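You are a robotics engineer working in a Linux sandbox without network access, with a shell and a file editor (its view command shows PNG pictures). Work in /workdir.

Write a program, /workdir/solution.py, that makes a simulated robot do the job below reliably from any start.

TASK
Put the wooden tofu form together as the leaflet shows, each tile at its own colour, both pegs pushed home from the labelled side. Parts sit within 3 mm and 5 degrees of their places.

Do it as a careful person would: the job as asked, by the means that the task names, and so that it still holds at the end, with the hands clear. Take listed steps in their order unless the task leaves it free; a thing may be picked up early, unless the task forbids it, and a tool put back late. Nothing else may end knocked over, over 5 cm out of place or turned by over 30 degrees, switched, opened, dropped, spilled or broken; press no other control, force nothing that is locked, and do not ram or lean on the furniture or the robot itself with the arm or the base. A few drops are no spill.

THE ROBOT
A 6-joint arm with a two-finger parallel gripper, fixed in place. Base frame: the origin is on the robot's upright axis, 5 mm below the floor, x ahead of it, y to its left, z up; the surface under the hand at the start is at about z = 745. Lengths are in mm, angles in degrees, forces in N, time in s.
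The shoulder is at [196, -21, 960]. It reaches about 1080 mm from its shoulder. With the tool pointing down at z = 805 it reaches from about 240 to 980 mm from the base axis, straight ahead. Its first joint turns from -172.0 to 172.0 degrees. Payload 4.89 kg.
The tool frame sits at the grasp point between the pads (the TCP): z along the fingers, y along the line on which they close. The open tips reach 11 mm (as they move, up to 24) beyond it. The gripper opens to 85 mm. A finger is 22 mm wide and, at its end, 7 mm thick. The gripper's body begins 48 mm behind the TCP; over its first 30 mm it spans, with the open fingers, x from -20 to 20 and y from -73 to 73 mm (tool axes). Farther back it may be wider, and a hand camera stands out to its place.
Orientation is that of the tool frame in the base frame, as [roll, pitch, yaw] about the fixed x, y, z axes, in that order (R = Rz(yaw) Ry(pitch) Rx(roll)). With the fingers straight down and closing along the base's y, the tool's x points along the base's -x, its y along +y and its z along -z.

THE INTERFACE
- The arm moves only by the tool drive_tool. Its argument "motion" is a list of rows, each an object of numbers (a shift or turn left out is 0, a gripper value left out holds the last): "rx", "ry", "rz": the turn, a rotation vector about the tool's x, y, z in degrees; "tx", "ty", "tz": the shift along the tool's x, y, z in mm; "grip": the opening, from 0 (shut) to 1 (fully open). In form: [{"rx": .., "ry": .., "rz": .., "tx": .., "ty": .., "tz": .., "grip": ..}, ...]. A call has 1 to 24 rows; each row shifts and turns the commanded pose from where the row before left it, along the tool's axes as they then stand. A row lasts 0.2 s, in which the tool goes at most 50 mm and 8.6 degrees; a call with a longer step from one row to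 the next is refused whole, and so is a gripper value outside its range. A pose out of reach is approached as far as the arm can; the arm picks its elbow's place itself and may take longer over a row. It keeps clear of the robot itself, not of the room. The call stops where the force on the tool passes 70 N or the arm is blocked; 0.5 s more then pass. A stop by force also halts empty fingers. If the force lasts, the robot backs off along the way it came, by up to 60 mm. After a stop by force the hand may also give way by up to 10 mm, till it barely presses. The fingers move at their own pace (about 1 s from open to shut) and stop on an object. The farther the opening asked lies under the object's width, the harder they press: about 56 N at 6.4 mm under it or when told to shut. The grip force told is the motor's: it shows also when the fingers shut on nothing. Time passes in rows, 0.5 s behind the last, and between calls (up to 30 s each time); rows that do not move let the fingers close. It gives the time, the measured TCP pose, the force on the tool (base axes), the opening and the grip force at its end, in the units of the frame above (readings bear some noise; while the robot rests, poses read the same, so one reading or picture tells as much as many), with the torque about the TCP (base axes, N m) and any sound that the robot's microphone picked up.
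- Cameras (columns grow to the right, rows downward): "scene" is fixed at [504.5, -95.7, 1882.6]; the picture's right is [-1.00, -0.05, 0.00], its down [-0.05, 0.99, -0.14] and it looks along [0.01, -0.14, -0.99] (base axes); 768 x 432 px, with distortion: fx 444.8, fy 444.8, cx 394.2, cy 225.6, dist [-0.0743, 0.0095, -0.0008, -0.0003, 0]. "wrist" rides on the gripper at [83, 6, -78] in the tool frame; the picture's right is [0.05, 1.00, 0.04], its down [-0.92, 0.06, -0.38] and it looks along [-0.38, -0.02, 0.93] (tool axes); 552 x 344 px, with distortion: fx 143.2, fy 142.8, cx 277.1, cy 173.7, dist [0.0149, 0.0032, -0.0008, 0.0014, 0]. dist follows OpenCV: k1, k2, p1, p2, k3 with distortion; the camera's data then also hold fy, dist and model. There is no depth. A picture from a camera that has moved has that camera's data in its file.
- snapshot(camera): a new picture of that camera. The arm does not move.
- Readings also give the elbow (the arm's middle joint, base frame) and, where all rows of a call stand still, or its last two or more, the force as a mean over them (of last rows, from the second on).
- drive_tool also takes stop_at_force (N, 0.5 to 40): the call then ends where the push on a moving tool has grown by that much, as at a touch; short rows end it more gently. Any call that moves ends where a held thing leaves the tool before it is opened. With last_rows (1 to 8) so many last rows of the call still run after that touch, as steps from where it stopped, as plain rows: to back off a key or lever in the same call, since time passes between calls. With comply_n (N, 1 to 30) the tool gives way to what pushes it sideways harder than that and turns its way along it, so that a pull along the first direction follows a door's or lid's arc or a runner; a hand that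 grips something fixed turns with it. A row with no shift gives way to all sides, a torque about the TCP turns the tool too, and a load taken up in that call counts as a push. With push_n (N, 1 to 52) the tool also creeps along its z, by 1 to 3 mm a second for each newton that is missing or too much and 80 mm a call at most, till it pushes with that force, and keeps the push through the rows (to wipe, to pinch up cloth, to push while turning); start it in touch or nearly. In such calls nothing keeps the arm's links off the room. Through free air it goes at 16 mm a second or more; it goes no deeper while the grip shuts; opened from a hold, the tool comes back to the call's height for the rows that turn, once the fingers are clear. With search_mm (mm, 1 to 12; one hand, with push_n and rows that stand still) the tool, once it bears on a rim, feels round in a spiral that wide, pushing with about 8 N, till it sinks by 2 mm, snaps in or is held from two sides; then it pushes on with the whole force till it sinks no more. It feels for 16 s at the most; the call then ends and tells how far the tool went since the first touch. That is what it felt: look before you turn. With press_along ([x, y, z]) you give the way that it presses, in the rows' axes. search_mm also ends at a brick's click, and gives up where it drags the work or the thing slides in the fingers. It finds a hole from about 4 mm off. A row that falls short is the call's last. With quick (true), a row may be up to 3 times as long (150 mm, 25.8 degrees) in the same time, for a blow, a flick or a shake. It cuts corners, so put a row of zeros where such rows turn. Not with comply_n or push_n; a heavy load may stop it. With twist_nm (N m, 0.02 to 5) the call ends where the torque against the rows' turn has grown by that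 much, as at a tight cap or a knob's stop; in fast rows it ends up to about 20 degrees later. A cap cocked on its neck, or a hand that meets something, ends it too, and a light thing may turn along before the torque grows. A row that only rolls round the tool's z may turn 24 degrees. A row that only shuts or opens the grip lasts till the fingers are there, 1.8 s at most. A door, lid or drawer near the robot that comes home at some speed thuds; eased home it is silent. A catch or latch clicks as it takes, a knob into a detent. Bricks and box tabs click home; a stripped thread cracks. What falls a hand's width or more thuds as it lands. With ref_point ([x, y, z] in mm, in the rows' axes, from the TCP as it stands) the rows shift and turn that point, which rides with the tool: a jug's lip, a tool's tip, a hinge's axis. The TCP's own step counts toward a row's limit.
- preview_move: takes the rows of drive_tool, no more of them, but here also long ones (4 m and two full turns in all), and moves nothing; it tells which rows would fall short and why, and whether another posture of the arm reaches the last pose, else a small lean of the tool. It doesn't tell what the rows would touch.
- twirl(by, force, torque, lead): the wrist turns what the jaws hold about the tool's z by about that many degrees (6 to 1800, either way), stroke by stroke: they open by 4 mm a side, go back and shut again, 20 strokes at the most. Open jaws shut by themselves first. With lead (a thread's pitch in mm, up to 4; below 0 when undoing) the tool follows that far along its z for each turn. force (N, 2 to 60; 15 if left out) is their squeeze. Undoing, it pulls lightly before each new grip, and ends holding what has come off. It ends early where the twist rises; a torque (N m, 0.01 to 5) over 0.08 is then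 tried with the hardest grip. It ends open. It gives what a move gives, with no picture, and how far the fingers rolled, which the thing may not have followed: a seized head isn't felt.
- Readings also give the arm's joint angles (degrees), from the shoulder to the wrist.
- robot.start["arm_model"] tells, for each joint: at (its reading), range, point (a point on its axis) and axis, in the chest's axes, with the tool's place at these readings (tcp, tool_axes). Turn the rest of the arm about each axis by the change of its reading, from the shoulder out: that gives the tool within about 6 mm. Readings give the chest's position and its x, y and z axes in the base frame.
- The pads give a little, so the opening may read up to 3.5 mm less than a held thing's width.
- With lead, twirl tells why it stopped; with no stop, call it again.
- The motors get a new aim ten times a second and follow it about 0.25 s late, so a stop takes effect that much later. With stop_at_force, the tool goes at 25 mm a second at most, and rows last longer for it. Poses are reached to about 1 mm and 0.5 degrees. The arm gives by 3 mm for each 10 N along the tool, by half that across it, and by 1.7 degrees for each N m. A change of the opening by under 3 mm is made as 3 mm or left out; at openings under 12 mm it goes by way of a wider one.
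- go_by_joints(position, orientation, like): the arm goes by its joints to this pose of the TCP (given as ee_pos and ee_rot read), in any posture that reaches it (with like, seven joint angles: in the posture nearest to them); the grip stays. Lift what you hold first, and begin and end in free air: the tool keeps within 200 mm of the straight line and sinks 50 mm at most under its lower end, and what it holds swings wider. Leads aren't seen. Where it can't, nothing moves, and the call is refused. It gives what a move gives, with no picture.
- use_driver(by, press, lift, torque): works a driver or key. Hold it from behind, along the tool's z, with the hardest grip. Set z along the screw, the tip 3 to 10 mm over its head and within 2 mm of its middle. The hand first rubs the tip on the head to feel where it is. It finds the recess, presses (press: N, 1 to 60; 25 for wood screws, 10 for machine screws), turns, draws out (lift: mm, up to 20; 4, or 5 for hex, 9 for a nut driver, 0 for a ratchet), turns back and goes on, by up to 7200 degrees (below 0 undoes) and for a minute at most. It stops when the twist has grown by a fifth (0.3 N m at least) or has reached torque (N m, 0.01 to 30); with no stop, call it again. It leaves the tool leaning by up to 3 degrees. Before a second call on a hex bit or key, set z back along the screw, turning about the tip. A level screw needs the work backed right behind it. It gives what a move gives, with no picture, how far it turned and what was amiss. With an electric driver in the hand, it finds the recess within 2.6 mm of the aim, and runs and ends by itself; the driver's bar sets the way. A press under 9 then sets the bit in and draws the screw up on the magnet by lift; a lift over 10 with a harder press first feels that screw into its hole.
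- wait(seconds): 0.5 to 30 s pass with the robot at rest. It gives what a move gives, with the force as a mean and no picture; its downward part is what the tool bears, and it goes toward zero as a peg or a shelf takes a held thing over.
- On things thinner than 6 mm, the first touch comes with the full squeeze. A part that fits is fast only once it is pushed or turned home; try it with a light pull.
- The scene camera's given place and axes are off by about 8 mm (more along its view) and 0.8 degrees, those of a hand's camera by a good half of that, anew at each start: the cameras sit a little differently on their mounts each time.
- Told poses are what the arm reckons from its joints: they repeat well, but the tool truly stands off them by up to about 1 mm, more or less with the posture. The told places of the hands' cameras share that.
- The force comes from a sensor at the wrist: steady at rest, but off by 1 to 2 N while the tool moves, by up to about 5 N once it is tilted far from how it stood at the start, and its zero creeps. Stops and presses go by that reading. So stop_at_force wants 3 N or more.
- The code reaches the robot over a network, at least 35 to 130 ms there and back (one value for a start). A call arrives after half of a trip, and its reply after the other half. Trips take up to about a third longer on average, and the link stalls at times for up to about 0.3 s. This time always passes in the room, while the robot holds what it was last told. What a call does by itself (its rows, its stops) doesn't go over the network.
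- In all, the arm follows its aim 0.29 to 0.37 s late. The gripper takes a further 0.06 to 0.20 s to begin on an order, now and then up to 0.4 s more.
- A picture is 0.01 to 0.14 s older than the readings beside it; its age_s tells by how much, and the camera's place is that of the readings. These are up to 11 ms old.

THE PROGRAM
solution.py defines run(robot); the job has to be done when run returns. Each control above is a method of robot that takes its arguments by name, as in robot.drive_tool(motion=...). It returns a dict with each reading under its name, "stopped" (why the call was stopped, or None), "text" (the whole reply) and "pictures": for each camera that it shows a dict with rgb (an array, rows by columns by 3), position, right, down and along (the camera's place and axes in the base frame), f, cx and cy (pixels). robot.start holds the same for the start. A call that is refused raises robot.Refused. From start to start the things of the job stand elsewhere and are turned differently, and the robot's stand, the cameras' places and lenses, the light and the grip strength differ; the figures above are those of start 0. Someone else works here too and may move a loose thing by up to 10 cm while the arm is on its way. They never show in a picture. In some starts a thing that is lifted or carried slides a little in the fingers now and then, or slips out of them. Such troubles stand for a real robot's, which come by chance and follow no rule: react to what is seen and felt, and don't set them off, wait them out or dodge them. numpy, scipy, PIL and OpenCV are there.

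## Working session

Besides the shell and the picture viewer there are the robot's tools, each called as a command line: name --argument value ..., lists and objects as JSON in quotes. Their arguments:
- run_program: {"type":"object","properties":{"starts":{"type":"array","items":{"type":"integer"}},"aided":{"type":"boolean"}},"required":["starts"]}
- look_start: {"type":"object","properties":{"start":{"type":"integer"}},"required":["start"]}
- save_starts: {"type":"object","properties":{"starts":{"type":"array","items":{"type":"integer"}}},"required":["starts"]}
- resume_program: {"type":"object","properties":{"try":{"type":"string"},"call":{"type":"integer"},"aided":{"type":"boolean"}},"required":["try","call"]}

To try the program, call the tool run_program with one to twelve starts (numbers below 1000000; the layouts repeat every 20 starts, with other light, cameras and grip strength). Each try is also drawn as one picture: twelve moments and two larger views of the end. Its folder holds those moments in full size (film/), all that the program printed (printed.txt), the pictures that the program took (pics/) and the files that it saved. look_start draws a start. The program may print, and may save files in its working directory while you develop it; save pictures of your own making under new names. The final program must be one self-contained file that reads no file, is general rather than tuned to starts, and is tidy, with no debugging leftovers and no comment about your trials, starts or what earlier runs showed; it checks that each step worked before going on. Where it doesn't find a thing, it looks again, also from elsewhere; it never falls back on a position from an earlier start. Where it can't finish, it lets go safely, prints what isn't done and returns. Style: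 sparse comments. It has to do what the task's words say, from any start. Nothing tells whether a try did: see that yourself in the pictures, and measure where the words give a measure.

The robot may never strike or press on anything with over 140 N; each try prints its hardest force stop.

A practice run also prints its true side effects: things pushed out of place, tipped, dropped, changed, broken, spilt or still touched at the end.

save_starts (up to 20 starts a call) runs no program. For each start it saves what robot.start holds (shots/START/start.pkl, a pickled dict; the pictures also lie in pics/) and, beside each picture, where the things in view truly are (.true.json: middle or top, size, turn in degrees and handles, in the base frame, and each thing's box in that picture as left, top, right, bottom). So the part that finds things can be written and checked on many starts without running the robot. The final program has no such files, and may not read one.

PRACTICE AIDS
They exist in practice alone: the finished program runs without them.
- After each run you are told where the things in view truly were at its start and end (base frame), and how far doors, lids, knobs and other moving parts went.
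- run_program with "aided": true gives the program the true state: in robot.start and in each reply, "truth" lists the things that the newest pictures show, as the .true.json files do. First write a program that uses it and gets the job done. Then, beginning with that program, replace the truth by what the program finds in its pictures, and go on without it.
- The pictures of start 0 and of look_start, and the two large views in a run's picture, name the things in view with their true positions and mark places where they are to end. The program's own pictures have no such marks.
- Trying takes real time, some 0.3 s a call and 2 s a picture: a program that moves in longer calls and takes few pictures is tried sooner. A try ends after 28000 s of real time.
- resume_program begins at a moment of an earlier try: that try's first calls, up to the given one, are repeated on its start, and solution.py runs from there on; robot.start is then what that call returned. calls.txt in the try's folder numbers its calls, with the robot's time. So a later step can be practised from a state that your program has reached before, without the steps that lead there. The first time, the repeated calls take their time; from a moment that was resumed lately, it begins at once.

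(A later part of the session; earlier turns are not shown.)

```bash
cd /workdir && cat src/c_vision.py
```

```text
# ---------------------------------------------------------------- vision

FLAT = np.array([30, 30, 6, 0.05, 0.05, 20])
LOOSE = np.array([30, 30, 10, 20, 20, 20])


def ramp(x, zero, one):
    return np.clip((x - zero) / (one - zero), 0, 1)


def told_pose(data):
    axes = np.transpose([data["right"], data["down"], data["along"]])
    return pose(Rotation.from_matrix(axes).as_matrix(), data["position"])


def sample(image, pixels, method=cv2.INTER_LINEAR):
    pixels = np.asarray(pixels, np.float32)
    values = cv2.remap(image, pixels.reshape(len(pixels), -1, 2), None, method)
    return values.reshape(pixels.shape[:-1] + image.shape[2:])


def disc(radius):
    return cv2.getStructuringElement(cv2.MORPH_ELLIPSE, (2 * int(radius) + 1,) * 2)


class Lens:
    """What is learnt about a camera: how it truly sits on its mount, and how it shows the colours."""

    def __init__(self):
        self.fix = np.eye(4)
        self.white = np.ones(3, np.float32)
        self.hue = {"red": 0.0, "dark": 18.0, "light": 32.0, "yellow": 50.0}

    def balance(self, image):
        hue, sat, val = cv2.split(cv2.cvtColor(image / self.white, cv2.COLOR_RGB2HSV))
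        return (hue + 90) % 360 - 90, sat, val

    def learn(self, views):
        pixels = np.concatenate([cv2.blur(v.image, (3, 3))[::2, ::2].reshape(-1, 3) for v in views])
        grey = pixels[pixels.min(1) > 0.62 * pixels.max(1)]
        self.white = np.median(grey[grey.sum(1) > 0.75 * np.percentile(grey.sum(1), 97)], 0)
        hue, sat, val = self.balance(pixels[None])
        typical = {"red": (abs(hue) < 14) & (sat > 0.62) & (val > 0.8),
                   "dark": (abs(hue - 16) < 12) & (sat > 0.42) & (abs(val - 0.6) < 0.15),
                   "light": (abs(hue - 34) < 11) & (abs(sat - 0.47) < 0.11) & (val > 0.85) & (pixels.max(1) < 248),
                   "yellow": (abs(hue - 51) < 10) & (sat > 0.63) & (val > 1.1)}
        self.hue.update({name: float(np.median(hue[m])) for name, m in typical.items() if m.sum() > 40})
        for view in views:
            view.masks = None

    def classify(self, image):
        hue, sat, val = self.balance(cv2.GaussianBlur(image, (0, 0), 0.7))
        red, dark, light, yellow = (self.hue[k] for k in ("red", "dark", "light", "yellow"))
        chroma = sat * val
        warm = ramp(sat, 0.12, 0.34) * ramp(chroma, 0.04, 0.1) * (abs(hue - 20) < 55)
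        is_red = ramp((dark - hue) / max(dark - red, 8) + (chroma - 0.45) * (chroma > 0.3), 0.35, 0.75)
        is_red *= ramp(chroma, 0.12, 0.24)
        is_yellow = ramp((hue - light) / max(yellow - light, 8) + 2 * (sat - 0.6) * (sat > 0.45), 0.4, 0.8)
        pale = (hue - dark) / max(light - dark, 8)
        is_light = np.maximum(ramp(pale + 0.9 * (val - 0.6), 0.3, 0.7), ramp(val, 0.75, 0.92))
        light_in_shade = 0.55 * ramp(pale + 0.3 * ramp(val, 0.55, 0.25), 0.35, 0.7)
        wood = warm * (1 - is_red) * (1 - is_yellow)
        ground = np.clip(cv2.dilate(cv2.blur(val * (1 - warm), (9, 9)), np.ones((61, 61))), 0.6, 1.1)
        return {"warm": warm, "wood": wood, "red": warm * is_red, "yellow": warm * is_yellow,
                "light": wood * np.maximum(is_light, light_in_shade), "dark": wood * (1 - is_light),
                "green": ramp(sat, 0.12, 0.34) * ramp(chroma, 0.04, 0.1) * (abs(hue - 128) < 42),
                "blue": ramp(sat, 0.08, 0.2) * ramp(chroma, 0.04, 0.08) * (abs(hue - 208) < 35),
                "black": ramp(val / ground, 0.75, 0.4) * ramp(chroma, 0.14, 0.08),
                "bare": ramp(sat, 0.2, 0.12) * ramp(val, 0.45, 0.6)}


class View:
    """A picture, with the camera's pose and (for the hand camera) the tool's."""

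    def __init__(self, data, lens, tool=None, gap=None):
        self.data, self.lens, self.tool, self.gap = data, lens, tool, gap
        self.image = data["rgb"].astype(np.float32)
        self.told = told_pose(data)
        self.focal = np.array([data["f"], data.get("fy", data["f"])])
        self.size = np.array(self.image.shape[1::-1])
        self.masks = None
        self.fingers = None if tool is None else finger_boxes(gap) + np.array([[-1.5, 0.2, -1], [1.5, -0.2, 0]])

    def from_hand(self):
        """The same picture with the tool's frame for the world."""
        twin = View(self.data, self.lens, np.eye(4), self.gap)
        twin.told, twin.masks = inv(self.tool) @ self.told, self.masks
        return twin

    @property
    def T(self):
        return self.told @ self.lens.fix

    def mask(self, colour):
        self.masks = self.masks or self.lens.classify(self.image)
        return self.masks[colour]

    def project(self, points):
        q = apply(inv(self.T), points)
        x, y = np.moveaxis(q[..., :2] / np.maximum(q[..., 2:], 1e-2), -1, 0).clip(-3, 3)
        k1, k2, p1, p2, k3 = self.data.get("dist", np.zeros(5))
        r = np.minimum(x * x + y * y, 1.2 * ((self.size / 2 / self.focal) ** 2).sum())
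        radial = 1 + r * (k1 + r * (k2 + r * k3))
        bent = [x * radial + 2 * p1 * x * y + p2 * (r + 2 * x * x), y * radial + 2 * p2 * x * y + p1 * (r + 2 * y * y)]
        return np.stack(bent, -1) * self.focal + [self.data["cx"], self.data["cy"]]

    def shows(self, points, bodies=()):
        pixels = self.project(points)
        seen = ((pixels > 4) & (pixels < self.size - 5)).all(1)
        screens = [(b.T, b.shape.boxes) for b in bodies] + ([] if self.tool is None else [(self.tool, self.fingers)])
        eye = self.T[:3, 3]
        for T, boxes in screens:
            back = inv(T)
            seen[seen] = first_hit(apply(back, eye), apply(back, points[seen]), boxes) >= 1
        return seen


class Trace:
    """The edge points of a body that a view shows. Outline points blend where its own colour lies behind."""

    def __init__(self, view, body, others, outline, resting):
        shape = body.shape
        eye = apply(inv(body.T), view.T[:3, 3])
        outward = shape.one + shape.other
        facing = [((eye - shape.points) * n).sum(1) > 0 for n in (shape.one, shape.other)]
        keep = facing[0] | facing[1]
        if outline:
            keep = shape.convex & (facing[0] != facing[1])
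            keep[keep] = first_hit(eye, (shape.sharp + outward)[keep], shape.boxes) == np.inf
            keep |= shape.painted
        elif resting:
            keep &= apply(body.T, shape.sharp)[:, 2] > body.foot + 1.5
        self.wanted = keep.sum()
        keep[keep] = view.shows(apply(body.T, (shape.sharp + 0.1 * outward)[keep]), [body, *others])
        self.view, self.index = view, np.flatnonzero(keep)
        self.update(body)
        if outline:
            beside = apply(body.T, np.r_[(shape.sharp + outward)[keep], (shape.sharp - 2 * outward)[keep]])
            hits = [first_hit(apply(inv(b.T), view.T[:3, 3]), apply(inv(b.T), beside), b.shape.boxes) for b in others]
            behind = np.argmin([np.full(len(beside), np.inf)] + hits, 0).reshape(2, -1)
            self.blends = np.array([False] + [b.colour == body.colour for b in others])[behind].any(0)
            self.alone = ~behind.any(0)
        elif len(self.index):
            # Edges that lie close together in the picture blur into one.
            across, along = self.normal @ self.pixels.T, self.tangent @ self.pixels.T
            edge = shape.edge[self.index]
            close = (abs(across - np.diag(across)[:, None]) < 2.8) & (abs(along - np.diag(along)[:, None]) < 2.5)
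            self.index = self.index[~(close & (edge != edge[:, None]) & (abs(self.normal @ self.normal.T) > 0.7)).any(1)]
            self.update(body)

    def update(self, body):
        shape, i = body.shape, self.index
        places = apply(body.T, shape.points[i] + [0 * shape.along[i], shape.along[i], shape.one[i] + shape.other[i]])
        self.points = places[0]
        self.pixels, ahead, outside = self.view.project(places)
        self.tangent = unit(ahead - self.pixels)
        self.normal = self.tangent @ [[0, 1], [-1, 0]]
        self.normal *= np.where(((outside - self.pixels) * self.normal).sum(1) < 0, -1, 1)[:, None]

    def profile(self, image, offsets, method):
        line = self.pixels[:, None] + self.normal[:, None] * offsets[:, None]
        return sum(sample(image, line + s * self.tangent[:, None], method) for s in (-1, 0, 1)) / 3

    def measure(self, reach, colour=None):
        """Offset in pixels and strength of the nearest edge: of the colour's patch, or of any kind."""
        if colour:
            offsets = np.arange(-reach - 3, reach + 3.1)
            values = self.profile(self.view.mask(colour), offsets, cv2.INTER_LINEAR)
            slope = (values[:, :-4] + values[:, 1:-3] - values[:, 3:-1] - values[:, 4:]) / 1.6 * ~self.blends[:, None]
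            offsets, step = offsets[3:-3], 1.0
        else:
            offsets = np.arange(-reach - 1, reach + 1.1, 0.5)
            values = self.profile(self.view.image, offsets, cv2.INTER_CUBIC)
            slope = norm(values[:, 2:] - values[:, :-2], axis=2) / (0.13 * self.view.lens.white.mean())
            offsets, step = offsets[2:-2], 0.5
        before, peak, after = slope[:, :-2], slope[:, 1:-1], slope[:, 2:]
        merit = ((peak >= before) & (peak > after) & (peak > 0.22)) * np.sqrt(abs(peak)) * np.exp(-(offsets / reach) ** 2)
        best = np.arange(len(merit)), merit.argmax(1)
        before, peak, after = before[best], peak[best], after[best]
        fine = np.clip(0.5 * (before - after) / np.minimum(before - 2 * peak + after, -1e-6), -0.5, 0.5)
        return offsets[best[1]] + step * fine, np.minimum(peak, 1) * (merit[best] > 0)

    def gradient(self):
        """How the points' pixels move along their normals as the points move in the world."""
        T = self.view.T
        q = apply(inv(T), self.points)
        n = self.normal * self.view.focal / q[:, 2:]
        return np.c_[n, -(n * q[:, :2]).sum(1) / q[:, 2]] @ T[:3, :3].T


def neighbours(body, bodies, margin=90):
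    room = norm(body.shape.size) / 2 + margin
    return [b for b in bodies if b is not body and norm(b.centre - body.centre) < room + norm(b.shape.size) / 2]


def fit(body, views, spread, others=(), coarse=(), fine=(3, 2, 2), calibrate=False, resting=True, pivot=None):
    """Moves a body till its edges lie on those in the views; spread is how far each of six ways may go.

    coarse and fine list search widths in pixels, for the colour's outline and for all edges.
    With calibrate, the kit's scale and the camera's place on its mount are fitted too.
    """
    start, lens = body, views[0].lens
    pivot = body.centre if pivot is None else pivot
    others = neighbours(body, others)
    stiff = np.diag(np.r_[spread, [5, 5, 5, 0.5, 0.5, 0.5, 0.05] if calibrate else []] ** -2.0)
    state = np.r_[np.zeros(6), np.r_[unscrew(lens.fix), 0] if calibrate else []]
    for reach, colour in [(r, body.colour) for r in coarse] + [(r, None) for r in fine]:
        rows, errors, weights = [], [], []
        for view in views:
            trace = Trace(view, body, others, colour is not None, resting)
            if len(trace.index) < 4:
                continue
            error, strength = trace.measure(reach, colour)
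            g = trace.gradient()
            columns = [g, np.radians(np.cross(trace.points - pivot - state[:3], g))]
            if calibrate:
                axes, eye = view.T[:3, :3], view.T[:3, 3]
                columns += [-g @ axes, -np.radians(np.cross(trace.points - eye, g)) @ axes,
                            (g * (trace.points - body.T[:3, 3])).sum(1, keepdims=True)]
            rows.append(np.hstack(columns))
            errors.append(error)
            _, edge, points = np.unique(body.shape.edge[trace.index], return_inverse=True, return_counts=True)
            weights.append(strength ** 2 * (0.6 if colour else 3) / (1 + points[edge] / 12))
        if not rows:
            continue
        rows, errors, weights = map(np.concatenate, (rows, errors, weights))
        step = np.zeros(len(state))
        for width in (0.6, 0.35, 0.2, 0.2):
            weighted = rows.T * weights / (1 + ((errors - rows @ step) / (width * reach)) ** 2) ** 1.5
            step = np.linalg.solve(weighted @ rows + stiff, weighted @ errors - stiff @ state)
        state = state + step
        body = start.at(about(pivot, screw(state)) @ start.T)
        if calibrate:
            lens.fix = screw(state[6:12])
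            body.shape = Shape(body.kind, start.shape.scale * (1 + state[12]))
    body = body.at(body.T)
    body.score = match(body, views, others)
    return body


def match(body, views, others=()):
    """The share of a body's outline that the views bear out, in colour and edge."""
    good = count = wanted = 0
    for view in views:
        trace = Trace(view, body, others, True, True)
        wanted += trace.wanted
        if len(trace.index):
            error, strength = trace.measure(2.5)
            own, wood = (trace.profile(view.mask(c), np.array([-2.5, -1.5]), cv2.INTER_LINEAR).max(1)
                         for c in (body.colour, "wood"))
            inside = np.where(trace.alone & (body.colour in ("light", "dark")), wood, own)
            borne = ramp(inside, 0.2, 0.6) * ramp(strength, 0.2, 0.45) * ramp(abs(error), 1.8, 0.8)
            shade = sample(view.mask("black"), trace.pixels - trace.normal) * (body.colour != "black")
            good += borne[~trace.blends].sum()
            count += np.where(trace.blends, 0.2 - 0.17 * borne, 1 - 0.7 * shade * (1 - borne)).sum()
    return good / max(count, 0.12 * wanted, 8)


def agreement(body, views, others=(), resting=True):
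    """How exactly all edges of a body lie on edges in the views, with each direction given its say."""
    good, count = np.zeros(3), np.zeros(3)
    for view in views:
        trace = Trace(view, body, neighbours(body, others), False, resting)
        if len(trace.index):
            error, strength = trace.measure(2)
            direction = abs(body.shape.along[trace.index]).argmax(1)
            good += np.bincount(direction, ramp(strength, 0.1, 0.5) * ramp(abs(error), 1.2, 0.3), 3)
            count += np.bincount(direction, minlength=3)
    say = count / (count + 20)
    return (good / np.maximum(count, 1)) @ say / max(say.sum(), 0.5)


def in_sight(body, views, others):
    """The share of a body's outline that the views can show."""
    traces = [Trace(view, body, neighbours(body, others), True, True) for view in views]
    return sum(len(t.index) for t in traces) / max(sum(t.wanted for t in traces), 1)


def best_views(point, views, count, others=()):
    near = point + np.r_[np.eye(3), -np.eye(3)[:2]] * 20

    def merit(view):
        ray = view.T[:3, 3] - point
        return view.shows(near, others).mean() ** 2 * ray[2] / norm(ray) ** 2

    return [v for v in sorted(views, key=merit, reverse=True)[:count] if merit(v) > 0]


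class Plan:
    """A map from above of a square patch, on which the views agree about colours at a height."""

    def __init__(self, views, centre, half, cell=2.0):
        self.views, self.cell, self.centre = views, cell, centre
        self.count = int(2 * half / cell / 8 + 1) * 8
        self.origin = np.asarray(centre[:2]) - self.count * cell / 2
        self.layers = {}

    def layer(self, colour, z):
        key = colour, round(z)
        if key not in self.layers:
            line = (np.arange(self.count // 4) * 4 + 1.5) * self.cell
            x, y = np.meshgrid(line + self.origin[0], line + self.origin[1])
            grid = np.stack([x, y, np.full_like(x, z)], -1)
            total, weights = 0.0, 1e-9
            for view in self.views:
                ray = view.T[:3, 3] - grid
                seen = view.shows(grid.reshape(-1, 3)).reshape(x.shape)
                weight = cv2.erode(seen.astype(np.float32), None) * ramp(unit(ray)[..., 2], 0.5, 0.85)
                weight, pixels = (cv2.resize(a.astype(np.float32), None, fx=4, fy=4) for a in (weight, view.project(grid)))
                total, weights = total + weight * sample(view.mask(colour), pixels), weights + weight
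            self.layers[key] = (total / weights).astype(np.float32)
        return self.layers[key]

    def guesses(self, body, floor, count, known=()):
        """Likely poses of a body that rests at a height on the face that it has downward now."""
        body = body.at(shift(np.r_[-body.centre[:2], floor - body.foot]) @ body.T)
        level = body.levelled().T
        boxes = np.sort(apply(level, body.shape.solids), 1)
        heights = [boxes[0, 1, 2] - 1] if body.kind == "base" else np.unique(boxes[:2, 1, 2].round() - 1)
        lo, hi = boxes.min((0, 1)) - 12, boxes.max((0, 1)) + 12
        x, y = (a.ravel() for a in np.meshgrid(np.arange(lo[0], hi[0], 1.1), np.arange(lo[1], hi[1], 1.1)))
        pad = int(norm(hi[:2] - lo[:2]) / self.cell)
        boxes = np.sort(apply(level, body.shape.boxes), 1)
        layers, probes = [], []
        for number, z in enumerate(heights):
            layer = ramp(self.layer(body.colour, z), 0.42, 0.88)
            if body.colour == "black":
                layer = layer - cv2.morphologyEx(layer, cv2.MORPH_OPEN, disc(17 / self.cell))
            layers.append(np.pad(layer, pad))
            cut = boxes[(boxes[:, 0, 2] < z) & (boxes[:, 1, 2] >= z)][..., :2]
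            depth = box_distance(np.c_[x, y], cut)
            for sign, where in ((1, depth < -1.5), (-1, abs(depth - 2.5 * self.cell) < self.cell)):
                chosen = np.random.default_rng(0).choice(np.flatnonzero(where), 90)
                probes += [(x[i], y[i], number, sign / 90 / len(heights)) for i in chosen]
        layers, probes = np.array(layers), np.array(probes)
        stride = 2 if body.shape.size[0] > 150 else 1
        cells = np.argwhere(layers[0, ::stride, ::stride] > 0.5) * stride
        places = np.c_[self.origin + (cells[:, ::-1] - pad) * self.cell, np.full(len(cells), heights[0] - 2)]
        free = cv2.erode(layers[0], np.ones((int(min(hi[:2] - lo[:2]) / self.cell) + 2,) * 2))[tuple(cells.T)] < 0.5
        for other in known:
            free[free] = box_distance(apply(inv(other.T), places[free]), other.shape.solids) > 1
        cells, places = cells[free], places[free, :2]
        if not len(cells):
            return []
        flat = cells @ [layers.shape[2], 1]
        period = PERIOD[body.kind] if body.up[2] else 360
        yaws = np.arange(0, period, min(7.5, 300 * self.cell / body.shape.size.max()))
        scores = []
        for yaw in yaws:
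            u, v = (probes[:, :2] @ turn(Z * yaw)[:2, :2].T / self.cell).round().astype(int).T
            offsets = probes[:, 2].astype(int) * layers[0].size + v * layers.shape[2] + u
            scores.append(layers.ravel()[flat[:, None] + offsets] @ probes[:, 3].astype(np.float32))
        score, yaw = np.max(scores, 0), yaws[np.argmax(scores, 0)]
        found = []
        while len(found) < count and score.max() > 0.25:
            i = score.argmax()
            found.append(body.at(shift(np.r_[places[i], 0]) @ turn(Z * yaw[i]) @ body.T))
            found[-1].score = score[i]
            local = (places - places[i]) @ turn(Z * yaw[i])[:2, :2]
            score[(abs(local) < (hi - lo)[:2] / 2 - 8).all(1)] = 0
        return found


def refine(guess, views, others=(), coarse=(8, 5, 3)):
    """Fits a resting part, lying flat if that does as well as lying askew."""
    views = best_views(guess.centre, views, 4, neighbours(guess, others))
    if not views:
        return guess.at(guess.T)
    askew = fit(guess, views, LOOSE, others, coarse)
    flat = fit((askew if askew.tilt < 6 else guess).levelled(), views, FLAT, others, coarse[1:])
    for body in (flat, askew):
        body.merit = body.score + agreement(body, views, others) + 0.06 * (body.up[2] == 1)
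    return flat if flat.merit > askew.merit - (0.15 if askew.tilt < 3.5 else 0.01) else askew


def refine_any_way(guess, views, others):
    """A peg looks much alike on its four long faces, so each of them is tried."""
    first = refine(guess, views, others)
    rolls = (90, 180, 270) if guess.kind == "peg" and first.score > 0.45 else ()
    return max([first] + [refine(first.turned(Y * roll), views, others) for roll in rolls], key=lambda b: b.merit)


def overlaps(body, others):
    outer = apply(body.T, body.shape.skin[::3])
    tests = (outer, 3, 0.03), (outer * 0.8 + body.centre * 0.2, 0, 0.2)
    return any((box_distance(apply(inv(b.T), points), b.shape.boxes) < -depth).mean() > share
               for b in neighbours(body, others, 0) for points, depth, share in tests)


FALLS = {"side": [X * 90, X * 180], "cross": [X * 90, X * 180], "bar": [X * 90], "tile": [X * 90],
         "block": [X * 90, X * 113], "peg": [Y * 90, Y * -90, X * 90]}


def detect(plan, model, floors, count, known, fallen):
    """Up to count parts like the model, upright or (if fallen) on any face."""
    faces = [np.zeros(3)] + (FALLS[model.kind] if fallen else [])
    fits = []
    for face in faces:
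        guesses = [g for z in floors for g in plan.guesses(model.at(turn(face)), z, count + 4, known)]
        for guess in sorted(guesses, key=lambda g: -g.score)[:3 * count + 7]:
            sure = [b for b in fits if b.score > 0.9 and not fallen]
            if len(sure) < count and not overlaps(guess, sure):
                fits.append(refine_any_way(guess, plan.views, [*known, *sure]))
    found = []
    for body in sorted(fits, key=lambda b: -b.merit):
        height, points = body.foot - floors[0], apply(body.T, body.shape.skin)
        borne = height > -5 and (height < 22 or any(b.distance(points) < 6 for b in known))
        if body.score > (0.62 if fallen else 0.8) and borne and not overlaps(body, [*known, *found]):
            found.append(body)
    return found[:count]


def colour_votes(views, colour, grid, known):
    """How many views show a colour at each point with no known body to account for it; one at most in mid-air."""
    coloured = np.array([sample(v.mask(colour), v.project(grid)) > 0.4 for v in views])
    likely = np.pad(coloured.sum(0)[1:-1, 1:-1, 1:-1] > 1, 1)
    points, votes = grid[likely], 0
    for view, shown in zip(views, coloured):
        eye, unexplained = view.T[:3, 3], True
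        for b in (b for b in known if b.colour == colour):
            unexplained &= first_hit(apply(inv(b.T), eye), apply(inv(b.T), points), b.shape.boxes + [[-1], [1]]) == np.inf
        votes += view.shows(points, known) * np.where(shown[likely], unexplained, -2)
    height = points[:, 2] - grid[0, 0, 0, 2]
    distance = np.min([height] + [box_distance(apply(inv(b.T), points), b.shape.boxes) for b in known], 0)
    space = np.full(likely.shape, -1, np.int8)
    space[likely] = np.where(distance < -1, -1, votes.clip(-1, np.where(distance < 35, 3, 1)))
    return space


def detect_tumbled(views, model, spot, known):
    """Up to one part like the model that leans any way round, near a spot on the table."""
    cell, size = 4.0, np.array([110, 110, 42])
    origin = spot - cell * size * [0.5, 0.5, 0]
    space = colour_votes(views, model.colour, origin + cell * np.moveaxis(np.indices(size), 0, -1), known)
    lumps, _ = ndimage.label(space > 1)
    misfit = abs(np.log(np.bincount(lumps.ravel()) * cell ** 3 / model.shape.size.prod()))
    random = np.random.default_rng(0)
    probes = (random.choice(model.shape.skin, 60) - model.shape.centre) * 0.9 / cell
    fits = []
    for lump in (n for n in np.argsort(misfit)[:4] if n and misfit[n] < 3.5):
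        middles = random.choice(np.argwhere(lumps == lump), 200) + random.integers(-1, 2, (200, 3))
        guesses = []
        for axes in Rotation.from_quat(random.normal(size=(2500, 4))).as_matrix():
            places = (middles[:, None] + (probes @ axes.T).round().astype(int)).clip(0, size - 1)
            scores = space[tuple(places.T)].mean(0)
            guesses.append((scores.max(), pose(axes, origin + cell * middles[scores.argmax()])))
        for _, T in sorted(guesses, key=lambda g: -g[0])[:20]:
            fits.append(refine(model.at(T @ shift(-model.shape.centre)), views, known))
    fits = [refine_any_way(b, views, known) for b in sorted(fits, key=lambda b: -b.merit)[:6]]
    fits = [b for b in fits if b.score > 0.75 and not overlaps(b, [k for k in known if k.kind != "side" or b.score < 0.85])]
    return sorted(fits, key=lambda b: b.merit)[-1:]


def label_colours(base, views):
    """For each cell, how much of each tile colour its label shows."""
    points = apply(base.T, np.array([[x, -63, 26.2] for x in CELLS]) * base.shape.scale)
    seen = [view.shows(points, [base]) for view in views]
    total = sum(np.array([sample(v.mask(c), v.project(points)) * s for c in TILE_COLOURS]) for v, s in zip(views, seen))
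    return (total / np.maximum(np.sum(seen, 0), 1)).T


def detect_base(views, centre, half, table, scales):
    """The best fit of the base, with its labels on its -y side, or None."""
    plan = Plan(views, centre, half, cell=4.0)
    guesses = [g for s in scales for g in plan.guesses(Body(Shape("base", s), np.eye(4)), table, 2)]
    fits = []
    for guess in sorted(guesses, key=lambda g: -g.score)[:3]:
        near = best_views(guess.centre, views, 4)
        if near:
            base = fit(guess, near, FLAT * [1, 1, 3, 1, 1, 1], coarse=(12, 8, 5, 3), fine=())
            base.T = max((base.T, base.T @ turn(Z * 180)), key=lambda T: label_colours(base.at(T), near).sum())
            base.score += guess.score + label_colours(base, near).max(1).mean()
            fits.append(base)
    return max(fits, key=lambda b: b.score, default=None)


def relief(tile, view):
    """The darkness of a tile's upper face along the lines where a cross, ring or diamond would show its walls."""
    x, y = np.meshgrid(*[np.arange(-21, 21.1, 0.5)] * 2)
    points = apply(tile.T, np.stack([x, y, np.full_like(x, 12)], -1) * tile.shape.scale)
    face = np.log(sample(view.image, view.project(points), cv2.INTER_CUBIC).sum(2).clip(1))
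    smooth = cv2.GaussianBlur(cv2.medianBlur(face[::3, ::3].copy(), 5), (0, 0), 0.5)
    dark = cv2.resize(smooth, None, fx=3, fy=3)[1:-1, 1:-1] - face
    dark -= cv2.GaussianBlur(dark, (0, 0), 4)
    toward = unit(apply(inv(tile.T), view.T[:3, 3])[:2])
    sums = []
    for level in (np.minimum(abs(x), abs(y)), np.hypot(x, y), (abs(x) + abs(y)) / 2 ** 0.5):
        dy, dx = np.gradient(level, 0.5)
        lines = np.exp(-((level - np.arange(1, 17, 0.4)[:, None, None]) / 0.7) ** 2)
        for sign in (1, -1):
            walls = lines * np.maximum(sign * (dx * toward[0] + dy * toward[1]), 0)
            sums.append((walls * dark).sum((1, 2)) / norm(walls, axis=(1, 2)))
    return np.array(sums)


def standout(values):
    """The largest value, in standard deviations of the bulk."""
    return values.max() / (1.48 * np.median(abs(values)) + 1e-9)


class Ground:
    """The table top: where the trays lie, and how much bare room there is round a point."""

    def __init__(self, plan, table, bodies, shoulder):
        self.origin, self.cell, scale = plan.origin, plan.cell, bodies[0].shape.scale
        blue = (plan.layer("blue", table + TRAY * scale) > 0.5).astype(np.float32)
        trays = cv2.morphologyEx(cv2.morphologyEx(blue, cv2.MORPH_OPEN, disc(2)), cv2.MORPH_CLOSE, disc(20))
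        self.heights = (table + TRAY * scale * trays).astype(np.float32)
        bare = (plan.layer("bare", table) > 0.75) & (trays == 0)
        # The leaflet stands at the back, and its white margin looks like bare table.
        near = norm(np.indices(bare.shape).T * self.cell + self.origin - shoulder[:2], axis=2) < 660
        unprinted = bare | near | (cv2.dilate(trays, disc(20)) > 0)
        rooms = [cv2.distanceTransform(m.astype(np.uint8), cv2.DIST_L2, 5) * self.cell for m in (bare, unprinted)]
        self.rooms = np.minimum(rooms[0], rooms[1] - 35)
        # The kit is spread out along the table.
        places = np.array([b.centre[:2] for b in bodies])
        self.middle = places.mean(0)
        across = np.linalg.svd(places - self.middle)[2][1]
        self.across = across * np.sign(across @ (self.middle - shoulder[:2]))

    def inward(self, point):
        """The step from a point near the table's front edge toward its middle."""
        return np.r_[self.across * np.clip((self.middle - point[:2]) @ self.across, 0, 130), 0]

    def room(self, points):
        return sample(self.rooms, (points[:, :2] - self.origin) / self.cell)

    def clearance(self, points):
        return (points[:, 2] - sample(self.heights, (points[:, :2] - self.origin) / self.cell)).min()
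```

```bash
cd /workdir && cat src/e_bench.py src/f_grasp.py
```

```text
# ---------------------------------------------------------------- the bench

KIT = ([("bar", None, 1), ("side", None, 2), ("cross", None, 4), ("block", None, 3), ("peg", None, 2)]
       + [("tile", colour, 1) for colour in TILE_COLOURS])
TABLE_ABOUT = 745.0
TRAVEL = 160.0
FORM_LEVELS = (26, 38, 52, 70, 90, 106)


class Missing(Setback):
    pass


def note(*words):
    pass


def alike(a, b):
    return a.kind == b.kind and a.colour == b.colour


class Bench:
    """Knows where things are, and takes the hand about among them."""

    def __init__(self, robot):
        self.arm = Arm(robot)
        self.table = TABLE_ABOUT
        self.base = self.ground = self.held = self.lost = None
        self.width = 0.0
        self.loose, self.slots, self.bad_spots, self.shapes = [], [], [], {}

    @property
    def scale(self):
        return self.base.shape.scale

    def form(self):
        return [self.base] + [s.part.at(self.base.T @ s.seat) for s in self.slots if s.filled] if self.base else []

    def bodies(self, but=None):
        return self.form() + [b for b in self.loose if b is not but]

    def on_form(self, part):
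        return (abs(apply(inv(self.base.T), part.centre)) < self.base.shape.size / 2)[:2].all()

    def carried(self, tool):
        return [self.held.at(tool @ self.held.T)] if self.held else []

    def raised(self, T):
        """The pose above T at which the hand and its load pass over everything."""
        lowest = min([apply(T, hand_points(20))[:, 2].min()] + [b.foot for b in self.carried(T)])
        return self.arm.within_reach(shift(Z * max(0, self.table + TRAVEL - lowest)) @ T)

    def drive(self, path, **options):
        stopped = self.arm.follow(path, **options)
        if self.held and stopped and "as much as was asked" not in stopped:
            note("stopped:", stopped)
            self.arm.rest()
        if self.held and self.arm.gap < self.width - 5:
            self.held, self.lost = None, self.arm.tool[:3, 3]
            raise Setback("it slipped out of the fingers")
        return stopped

    def move(self, T, step=45, **options):
        return self.drive(self.arm.line(self.arm.aim, T, step), **options)

    def travel(self, T, gap=None):
        """Up, and across at travel height till above T. Tells whether the arm got there."""
        arm = self.arm
        here, there = self.raised(arm.aim), self.raised(T)
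        if self.drive(arm.line(arm.aim, here, 25) + arm.arc(here, there, 35 if self.held else 45)):
            raise Setback("the arm was stopped on its way")
        if gap is not None and abs(gap - arm.gap) > 1:
            arm.grip(gap)
        return apart(arm.tool, there) < 8

    def go(self, T, gap=None):
        """Travels, and comes down while feeling for anything in the way."""
        if self.travel(T, gap) and self.move(T, 20, stop_at_force=6):
            raise Setback("the hand met something on its way down")
        if apart(self.arm.tool, T) > 4:
            raise Setback("the arm doesn't reach there")

    def can_visit(self, T):
        here = self.raised(self.arm.aim)
        way = [here, *self.arm.arc(here, self.raised(T), 400, 70)]
        return self.arm.can_follow(way + [T] + way[::-1])

    def unfold(self):
        """Frees an arm whose straight way back to the base is barred by the robot's own body."""
        T = self.raised(shift(self.base.centre) @ turn(Z * heading(self.base.centre - self.arm.shoulder)) @ DOWN)
        if not self.can_visit(T):
            note("  unfold")
            self.move(self.raised(self.arm.aim), 25)
            self.arm.go_by_joints(shift(Z * 60) @ T)

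    def look(self, point, distance, way, dip):
        """A picture of a point from travel height or above; way is measured from the arm's heading."""
        T = self.arm.facing(point, distance, heading(point - self.arm.shoulder) + way, dip)
        self.travel(T, None if self.held else OPEN)
        return self.arm.picture()

    def look_round(self, point, count=2, distance=230):
        side = 90 if wrap(heading(-self.arm.aim[:3, 0]) - heading(point - self.arm.shoulder)) > 0 else -90
        outward = unit((point - self.arm.shoulder) * [1, 1, 0])
        across = np.cross(Z, outward) * np.sign(side)
        spots = [(-85, 0, 70), (60, 30, 85), (0, -90, 75), (-30, 100, 88)]
        return [self.look(point + a * outward + b * across, distance, side, dip) for a, b, dip in spots[:count]]

    def on_table(self, way, radius):
        return np.r_[self.arm.shoulder[:2], self.table] + turn(Z * way)[:3, 0] * radius

    def sweep(self, middle, again=0):
        """Pictures of the whole work area, from other places each time."""
        way = heading(middle - self.arm.shoulder)
        spots = [(480, a) for a in range(-60, 55, 22)] + [(760, a) for a in range(40, -50, -17)]
        return [self.look(self.on_table(way + a, r + (0, -90, 50)[again % 3]), 340, 90 if again % 2 else -90, 86)
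                for r, a in spots]

    def find_base(self):
        """Finds the base, and on it measures the kit's scale and the hand camera's true place."""
        arm = self.arm
        scene = View(arm.robot.start["pictures"]["scene"], Lens())
        scene.lens.learn([scene])
        hint = detect_base([scene], arm.shoulder, 1000, self.table, (1.0,))
        start = heading(arm.tool[:3, 3] - arm.shoulder)
        ways = [heading(hint.centre - arm.shoulder)] if hint and hint.score > 0.9 else []
        ways += [start / 2, start / 2 - 45, start / 2 + 45] * 3
        for _ in range(9):
            way = ways.pop(0)
            views = [self.look(self.on_table(way + a, r), 360, -90, 86)
                     for r, a in ((500, -22), (500, 0), (500, 22), (720, 12), (720, -12))]
            arm.lens.learn(views)
            base = detect_base(views, arm.shoulder, 1000, self.table, (0.94, 1.0, 1.06))
            note("base", way, hint and hint.score, base and base.score)
            if not base or base.score < 1.3:
                continue
            ways.insert(0, heading(base.centre - arm.shoulder))
            close = [self.look(apply(base.T, [x, 0, 40]), distance, turned, dip) for x, distance, turned, dip in
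                     ((-50, 230, -150, 70), (50, 260, -85, 55), (-60, 230, -10, 85), (0, 270, 0, 50),
                      (-40, 260, 70, 55), (50, 230, 140, 70))]
            views = self.sweep(base.centre)
            arm.lens.learn(views)
            base = fit(base, close, FLAT * [1, 1, 3, 1, 1, 1], coarse=(14, 10, 6, 4, 3), calibrate=True)
            far = [v for v in best_views(base.centre, views, 6) if match(base, [v]) > 0.3]
            base = fit(base, close + far, FLAT, fine=(3, 2, 2, 1.5), calibrate=True)
            note("calibrated", base.score, len(far), base.shape.scale * 290, base.foot, unscrew(arm.lens.fix), ways[0])
            if base.score > 0.7 and len(far) > 2 and match(base, close[-1:]) > 0.6:
                self.base, self.table = base, base.foot
                self.shapes = {kind: Shape(kind, self.scale) for kind in DRAWINGS}
                return views + close
            arm.lens.fix = np.eye(4)
        raise Setback("the base was not found")

    def take_stock(self, plan, thorough=False):
        """Adds the parts that the plan's views show and that aren't surely accounted for."""
        on_form = thorough and norm(plan.centre - self.base.centre) < 260
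        floors = self.table + np.multiply((0, TRAY, 2 * TRAY) + (FORM_LEVELS if on_form else ()), self.scale)
        for lie in ("upright", "fallen", "tumbled")[:3 if thorough else 2]:
            for kind, colour, count in KIT:
                model = Body(self.shapes[kind], np.eye(4), colour)
                count -= sum(alike(b, model) for b in self.form() + self.carried(np.eye(4)))
                sure = [b for b in self.loose if b.score > 0.74]
                missing = count - sum(alike(b, model) for b in sure)
                if missing > 0:
                    if lie == "tumbled":
                        new = detect_tumbled(plan.views, model, np.r_[plan.centre[:2], self.table], self.form() + sure)
                    else:
                        new = detect(plan, model, floors, missing, self.form() + sure, lie == "fallen")
                    self.loose = [b for b in self.loose if not overlaps(b, [n for n in new if n.score > b.score])]
                    self.loose += [b for b in new if not overlaps(b, self.loose)]
                    for extra in sorted((b for b in self.loose if alike(b, model)), key=lambda b: -b.score)[count:]:
                        if extra.score < 0.55:
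                            self.loose.remove(extra)
                    note("stock", lie, *[w for b in new for w in (b.kind, b.score, b.up, b)]) if new and (lie != "upright" or len(plan.views) < 9) else 0

    def review(self, views, spot, thorough=False):
        """Brings what is known of the parts round a spot up to date."""
        for body in sorted(self.loose, key=lambda b: norm(b.centre - spot)):
            distance = norm(body.centre - spot)
            if distance < 110 + body.shape.size[0] / 2 and (distance < 1 or in_sight(body, views, self.bodies(body)) > 0.6):
                seen = refine_any_way(body, views, self.bodies(body))
                body.score = seen.score
                if seen.score > 0.6:
                    body.T = seen.T
                elif seen.score < 0.35:
                    self.loose.remove(body)
        self.take_stock(Plan(views, spot, 280), thorough)

    def refit_base(self, views):
        """Follows the base's small shifts. False if it isn't about where it was."""
        others = self.form()[1:] + self.loose + self.carried(views[-1].tool)
        spread = [10, 10, 0.3, 0.02, 0.02, 5]
        fits = [fit(self.base, views, spread, others, coarse) for coarse in ((), (6, 4), (18, 12, 8, 5, 3))]
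        base = max(fits, key=lambda b: agreement(b, views, others) - 0.01 * norm(b.centre - self.base.centre) ** 0.5)
        note("  base", base.score, agreement(base, views, others), unscrew(inv(self.base.T) @ base.T)[[0, 1, 2, 5]])
        found = base.score > 0.55 and agreement(base, views, others) > 0.52
        if found:
            self.base = base
        return found

    def find_base_again(self):
        """Looks for a base that has been moved, with whatever is on it."""
        old = self.base
        for distance in (300, 360, 260):
            views = self.look_round(old.centre, 4, distance)
            plan = Plan(views, old.centre, 330, cell=4.0)
            for colour in ("warm", "dark"):
                for guess in plan.guesses(Body(old.shape, np.eye(4), colour), self.table, 3):
                    flipped = guess.T[:3, 0] @ old.T[:3, 0] < 0
                    self.base = old.at(guess.T @ turn(Z * 180 * flipped))
                    self.refit_base(views)
                    if self.refit_base(views):
                        return
        self.base = old
        raise Setback("the base was not found again")

    def find_part(self, model, ease):
        """The easiest loose part like the model, seen afresh, and the views of it."""
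        sweeps = 0
        for _ in range(8):
            choice = [b for b in self.loose if alike(b, model) and b.score > 0.6]
            if self.lost is not None:
                spot, self.lost = np.r_[self.lost[:2], self.table + 20], None
                views = self.look_round(spot, 4, 280)
                if norm(spot - self.base.centre) < 260:
                    self.refit_base(views)
                self.review(views, spot, thorough=True)
            elif choice:
                part = max(choice, key=ease)
                views = self.look_round(part.centre)
                self.review(views, part.centre)
                note("  seen", part.score, part.up, part.tilt, part.foot - self.table, part)
                if part in self.loose:
                    if part.score > 0.68:
                        return part, views
                    part.score = min(part.score, 0.5)
            else:
                sweeps += 1
                self.take_stock(Plan(self.sweep(self.base.centre, sweeps), self.base.centre, 750))
                if sweeps == 2:
                    self.lost = self.base.centre
        raise Missing("it was not found")

    def free_spot(self, part):
        """A bare place on the table for a part, with room for the hand round it."""
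        middle = heading(self.base.centre - self.arm.shoulder)
        spots = np.array([self.on_table(middle + a, r) for a in range(-60, 61, 2) for r in range(460, 801, 20)])
        things = np.concatenate([apply(b.T, b.shape.skin[::7]) for b in self.bodies(part)])
        room = np.minimum(self.ground.room(spots), norm(spots[:, None, :2] - things[:, :2], axis=2).min(1))
        room -= sum(30 * (norm(spots - bad, axis=1) < 90) for bad in self.bad_spots)
        needed = part.shape.size.max() / 2 + 60
        return spots[np.argmax(np.minimum(room, needed) + 0.1 * np.minimum(room, 160) - 0.05 * norm(spots - part.centre, axis=1))]


# ---------------------------------------------------------------- taking hold

Grasp = collections.namedtuple("Grasp", "cost T width")
Choice = collections.namedtuple("Choice", "cost grasp gap goal")

# Where a part can be pinched to turn it over: a point, the axis across, the width.
PINCHES = {
    "side": [((0, 0, 38), Y, 10), ((0, 0, 39), X, 49), ((0, 0, 25), Z, 50)],
    "cross": [((0, 0, 33), Y, 10), ((0, 1.5, 15), X, 49), ((0, -1.5, 15), X, 49), ((0, 0, 22), Z, 44)],
    "tile": [(Z * 6 + (X + Y - across) * d, across, 48.5) for across in (X, Y) for d in (0, -12, 12)],
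    "block": [(Z * z, across, width) for across in (X, Y) for z, width in ((46, 18), (14, 48.5))],
    "bar": [((0, 0, 8), Y, 36), ((0, 9, 8), Z, 16), ((0, -9, 8), Z, 16)],
    "peg": [((0, -19, 10), X, 16), ((0, -19, 9), Z, 18), ((0, 0, 4.5), Y, 56)],
}
# The axes that may point up when a part is put down, by the quarter turns that it then still needs.
# The bar is let go half over, and falls flat.
RESTS = {"side": [[Z], [Y, -Y]], "cross": [[Z], [X, -X], [Y, -Y]], "tile": [[Z], [X, -X, Y, -Y], [-Z]],
         "block": [[Z], [X, -X, Y, -Y]], "bar": [[Z, Z + Y, Z - Y]], "peg": [[Z], [X, -X, Y]]}


def grasps(part):
    """Grasps with which a part can be put into the form, in the part's frame."""
    scale, top = part.shape.scale, part.shape.size[2]
    both, four = (0, 180), (0, 90, 180, 270)
    width, places, depths, yaws, pitches = {
        "side": (10, (0, -12, 12, -60, 60), (20, 13), both, (0, -12, 12, -24, 24)),
        "cross": (10, (0, 35 + 14 / scale), (22, 15), both, (0, -15, 15)),
        "tile": (48.5, (0, -8, 8), (10.5, 7.5, 3.5), four, (0,)),
        "block": (18, (0,), (20,), four, (0, -15, 15)),
        "bar": (36, (-45, -30, -60, 0), (14, 9), both, (0, -12, 12)),
        "peg": (16, (23, -23), (15, 11), (-90, 90), (0, -15, 15, -30)),
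    }[part.kind]
    for x, depth, yaw, pitch in itertools.product(places, depths, yaws, pitches):
        if part.kind != "peg" or x * yaw < 0:
            T = turn(Z * yaw) @ shift([x * scale, 0, top - depth * scale]) @ turn(Y * pitch) @ DOWN
            cost = abs(x - places[0]) / 30 + 3 * (depths[0] / depth - 1) + abs(pitch) / 20
            yield Grasp(cost, T @ shift(-Z * tip_reach(width * scale)), width * scale)


def pinches(part):
    """Grasps from all sides, down to a pinch with the pads' corners."""
    scale = part.shape.scale
    for point, across, width in PINCHES[part.kind]:
        for pitch, roll, flip in itertools.product(np.arange(0, 360, 7.5), (0, -10, 10, -20, 20), (0, 180)):
            T = shift(np.multiply(point, scale)) @ turn(swing(Y, across)) @ turn(Y * pitch) @ turn(X * roll) @ turn(Z * flip)
            if angle(T[:3, 2], -part.T[2, :3]) < (30 if roll else 62):
                for cost, x, depth in ((0, 0, 11), (0.4, 0, 4.5), (0.8, 5, 5), (0.8, -5, 5), (1.6, 8.5, 2.5), (1.6, -8.5, 2.5)):
                    yield Grasp(cost + abs(roll) / 5, T @ shift([x, 0, depth - tip_reach(width * scale)]), width * scale)


def turns_needed(part):
    rests = RESTS[part.kind]
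    return next((n for n, ups in enumerate(rests) if (part.up == ups).all(1).any()), len(rests))


def crowding(room):
    return max(0, 4 - room) ** 2 / 2


def between_pads(part):
    """A part in the tool's frame, once the pads have centred and squared it."""
    k = abs(part.T[1, :3]).argmax()
    part = part.at(about(Z * 15, turn(swing(part.T[:3, k], Y * np.sign(part.T[1, k])))) @ part.T)
    return part.at(shift(-Y * part.centre[1]) @ part.T)


class Handler(Bench):
    """Picks parts up and puts them down."""

    def __init__(self, robot):
        super().__init__(robot)
        self.misses = []
        self.slack = 6.0

    def tightness(self, T, gap, bodies):
        """A cost for how near the hand comes to things and to the table."""
        points = np.r_[apply(T, hand_points(round(gap))), self.arm.wrist_points(T)]
        return crowding(min([self.ground.clearance(points) + 2.7] + [b.distance(points) for b in bodies]))

    def picking(self, part, grasp):
        """The cost of taking a part so, and the opening to come with."""
        arm, T = self.arm, part.T @ grasp.T
        if angle(T[:3, 2], -Z) > 62 or not (arm.reaches(T) and arm.reaches(shift(Z * 65) @ T)):
            return np.inf, 0
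        cost, gap = min((self.tightness(T, grasp.width + extra, self.bodies()) + (16 - extra) / 15, grasp.width + extra)
                        for extra in (16, 7, 3.5))
        cost += self.tightness(T, grasp.width, []) + max(0, 40 - arm.posture(T)[1]) / 20
        for missed in self.misses:
            same_way = abs(missed[:3, 1] @ T[:3, 1]) > 0.95 and norm(missed[:2, 3] - T[:2, 3]) < 12
            cost += 6 * (same_way and T[2, 3] < missed[2, 3] + 1)
        return cost, gap

    def choose(self, part, options):
        """The cheapest of the (cost, grasp, goal) options that suits both picking and placing, or None."""
        arm, picks, visits, found = self.arm, {}, {}, []
        things = [b.at(shift(-Z * 4) @ b.T) for b in self.bodies(part)]

        def allowed(T):
            key = tuple((T[:3] * [1, 0, 6, 0.04]).round().flat)
            if key not in visits:
                visits[key] = self.can_visit(T)
                note("  preview refused") if not visits[key] else 0
            return visits[key]

        for cost, grasp, goal in sorted(options, key=lambda o: o[0]) + [(30, None, None)]:
            while found and found[0].cost <= min(cost, 30):
                best = found.pop(0)
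                if allowed(part.T @ best.grasp.T) and allowed(best.goal @ best.grasp.T):
                    return best
            if cost >= 30:
                return None
            if id(grasp) not in picks:
                picks[id(grasp)] = self.picking(part, grasp)
            (picking, gap), T = picks[id(grasp)], goal @ grasp.T
            if picking < 30 and arm.reaches(T) and arm.reaches(shift(Z * (self.table + TRAVEL - part.at(goal).foot)) @ T):
                cost += picking + abs(arm.posture(T)[2]) / 400 + self.tightness(T, grasp.width + 5, things)
                found = sorted(found + [Choice(cost, grasp, gap, goal)], key=lambda c: c.cost)

    def leaning_in(self, spot, way, part):
        """The cost of reaching a spot with the hand leaning half over toward a heading."""
        hands = [shift(spot + Z * 30) @ turn(Z * way) @ turn(Y * 45) @ turn(Z * flip) @ DOWN for flip in (0, 180)]
        return min([10] + [self.tightness(T, 60, self.bodies(part)) for T in hands
                           if self.arm.reaches(shift(Z * 90) @ T) and self.can_visit(T)])

    def ways_to_turn(self, part, spot):
        """Options for putting a part down on a spot, nearer to upright or at least easier to take."""
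        way, needed = heading(spot - self.arm.shoulder), turns_needed(part)
        onward = [self.leaning_in(spot, way + yaw, part) for yaw in range(0, 360, 45)]
        ways = [*pinches(part), *grasps(part)]
        for left, up in [(n, up) for n, ups in enumerate(RESTS[part.kind][:needed + 1]) for up in ups]:
            rest = part.at(turn(X * 180 if up[2] < 0 else swing(up, Z)))
            lying = shift(-np.r_[rest.centre[:2], rest.foot]) @ rest.T
            places = []
            for yaw in range(0, 360, 45):
                T = shift(spot) @ turn(Z * (way + yaw)) @ lying
                cost = 3 * left + (9 + 3 * len(self.bad_spots)) * (0 < left == needed) + rest.tilt / 12
                cost += max(0, 20 - self.ground.room(apply(T, part.shape.corners)).min()) / 5
                places.append((cost + (left == 1) * onward[round((heading(T[:3, 2]) - way) / 45) % 8], T))
            for grasp in ways:
                leans = [angle((T @ grasp.T)[:3, 2], -Z) for T in (part.T, lying)]
                if leans[1] < 62:
                    drop = max(0, 1 - apply(lying @ grasp.T, hand_points(round(grasp.width)))[:, 2].min())
                    for cost, T in places if drop < 9 else ():
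                        outward = (turn(Z * -way) @ T @ grasp.T)[0, 2]
                        cost += grasp.cost + sum(np.square(leans)) / 2500 + 0.3 * drop + 0.5 * (1 - outward)
                        yield cost, grasp, shift(Z * drop) @ T

    def pick(self, part, views, choice):
        arm, grasp = self.arm, choice.grasp
        self.go(shift(Z * 35) @ part.T @ grasp.T, choice.gap)
        view = arm.picture()
        seen = refine(part, views + [view], self.bodies(part), (4, 3))
        note("  pre-grasp", match(seen, [view], self.bodies(part)), seen)
        if match(seen, [view], self.bodies(part)) < 0.5 or seen.score < 0.6:
            raise Setback("it is no longer where it was")
        part.T = seen.T
        target = part.T @ grasp.T
        above = shift(part.T[:3, :3] @ part.up * 28) @ target
        self.move(above, 20, stop_at_force=4)
        self.move(target, 3, stop_at_force=4)
        self.misses.append(arm.tool)
        note("  at grasp", unscrew(inv(target) @ arm.tool))
        there = norm(arm.tool[:3, 3] - target[:3, 3]) < 2.5
        if there:
            arm.grip(0)
        note("  gap", arm.gap, grasp.width, arm.reply["finger_force"], arm.force)
        if not (there and -4.5 < arm.gap - grasp.width < 1.5):
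            if arm.gap < 3:
                self.loose.remove(part)
                self.lost = part.centre
            arm.grip(choice.gap)
            self.move(above, 6)
            raise Setback("the fingers didn't close on it" if there else "the fingers met something beside it")
        self.loose.remove(part)
        self.held = between_pads(part.at(inv(arm.tool) @ part.T))
        self.width, self.slack = grasp.width, min(6, choice.gap - grasp.width)
        if self.move(shift(Z * (45 if self.on_form(part) else 15)) @ arm.aim, 4, stop_at_force=6):
            self.move(target, 4, stop_at_force=12)
            self.let_go()
            self.misses.append(target)
            self.lost = part.centre
            raise Setback("it is caught")
        self.misses = []
        self.carry_inward(part.centre, target)

    def carry_inward(self, place, T):
        """Lifts a part that was taken at T just clear of the others, and brings it away from the table's edge."""
        step = self.ground.inward(place)
        points = np.r_[hand_points(round(self.width)), apply(self.held.T, self.held.shape.skin)]
        for lift in np.arange(80, TRAVEL + 20, 15):
            path = [self.arm.within_reach(shift(Z * lift + step * share) @ T) for share in np.linspace(0, 1, 7)]
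            if all(b.distance(apply(S, points)) > 20 for S in path[1:] for b in self.bodies()):
                break
        self.drive(self.arm.line(self.arm.aim, path[0], 15) + path[1:] * bool(step.any()))

    def refit_held(self, view):
        """Measures how the part sits in the fingers, where its weight may have made it slide or tip."""
        hand, held = [view.from_hand()], self.held
        others = [b.at(inv(view.tool) @ b.T) for b in self.form()]
        pads = Z * (tip_reach(view.gap) - 8)
        down = unit(-view.tool[2, :3] * [1, 0, 1])
        lever = np.cross(held.centre - pads, down)[1]
        options = dict(others=others, resting=False, pivot=pads)
        self.held = fit(held, hand, [0.5, 0.5, 0.02, 0.02, 0.02, 0.4], **options)
        if held.kind == "peg":  # its height is found by touch
            return
        fits = {self.held: 0.16}
        for drop in (3, 4.5, 6, 8, 10.5):
            slips = [(shift(down * drop), [0.3, 0.5, 1, 0.02, 0.2, 0.4])]
            if abs(lever) > 15:
                slips.append((about(pads, turn(Y * np.degrees(drop / lever))), [0.3, 0.5, 0.2, 0.02, 2, 0.4]))
            for slip, spread in slips:
                part = fit(held.at(slip @ held.T), hand, spread, **options)
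                if (part.centre - held.centre) @ down > 2:
                    fits[part] = 0.11
        for coarse in ((8, 5), (24, 16, 10, 6)):
            part = fit(held, hand, [8, 0.5, 8, 0.02, 12, 0.4], coarse=coarse, fine=(5, 4, 3, 2, 2), **options)
            if apart(part.T, held.T) > 4:
                fits[part] = 0
        self.held = max(fits, key=lambda b: agreement(b, hand, others, False) + fits[b])
        note("  held", fits[self.held], agreement(next(iter(fits)), hand, others, False), agreement(self.held, hand, others, False), unscrew(about(-pads, self.held.T @ inv(held.T)))[[0, 1, 2, 4, 5]])

    def let_go(self):
        self.held = None
        self.arm.grip(self.width + self.slack)
        self.move(self.arm.aim @ shift(-Z * 28), 4)

    def put_down(self, goal=None):
        """Puts the held part on the table; if no pose is given, on a free spot and as it hangs."""
        arm = self.arm
        if goal is None:
            part = self.carried(arm.tool)[0].levelled()
            goal = shift(self.free_spot(part) - np.r_[part.centre[:2], part.foot]) @ part.T
        self.travel(goal @ inv(self.held.T))
        self.refit_held(arm.picture())
        T = goal @ inv(self.held.T)
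        try:
            self.go(shift(Z * 14) @ T)
        except Setback:
            self.bad_spots.append(goal[:3, 3])
            raise
        self.move(shift(-Z * 5) @ T, 1.3, stop_at_force=3.5)
        part = self.carried(arm.tool)[0]
        note("  put down", part.foot - self.table, part.up, part.tilt, arm.force)
        part.score = 0.7
        self.loose.append(part)
        self.let_go()

    def pattern_up(self):
        """Whether the held tile's upper face bears the pattern. A faint one is looked at in changing light."""
        arm, total, best = self.arm, 0, 0
        spot = self.free_spot(self.carried(arm.tool)[0])
        for way in (None, -100, -50, 0, 50, 100):
            if way is not None:
                self.travel(shift(spot) @ turn(Z * (heading(spot - arm.shoulder) + way)) @ DOWN)
            view = arm.picture()
            self.refit_held(view)
            lines = relief(self.held, view.from_hand())
            total = total + lines / lines.std()
            best = max(best, standout(lines) / 1.2, standout(total))
            note("  relief", standout(lines), standout(total))
            if best > 6:
                break
        if best > min(4.8, self.held.relief_below):
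            return True
        self.held = self.held.turned(X * 180)
        self.held.relief_below = best if self.held.relief_below == np.inf else 0
        return False
```

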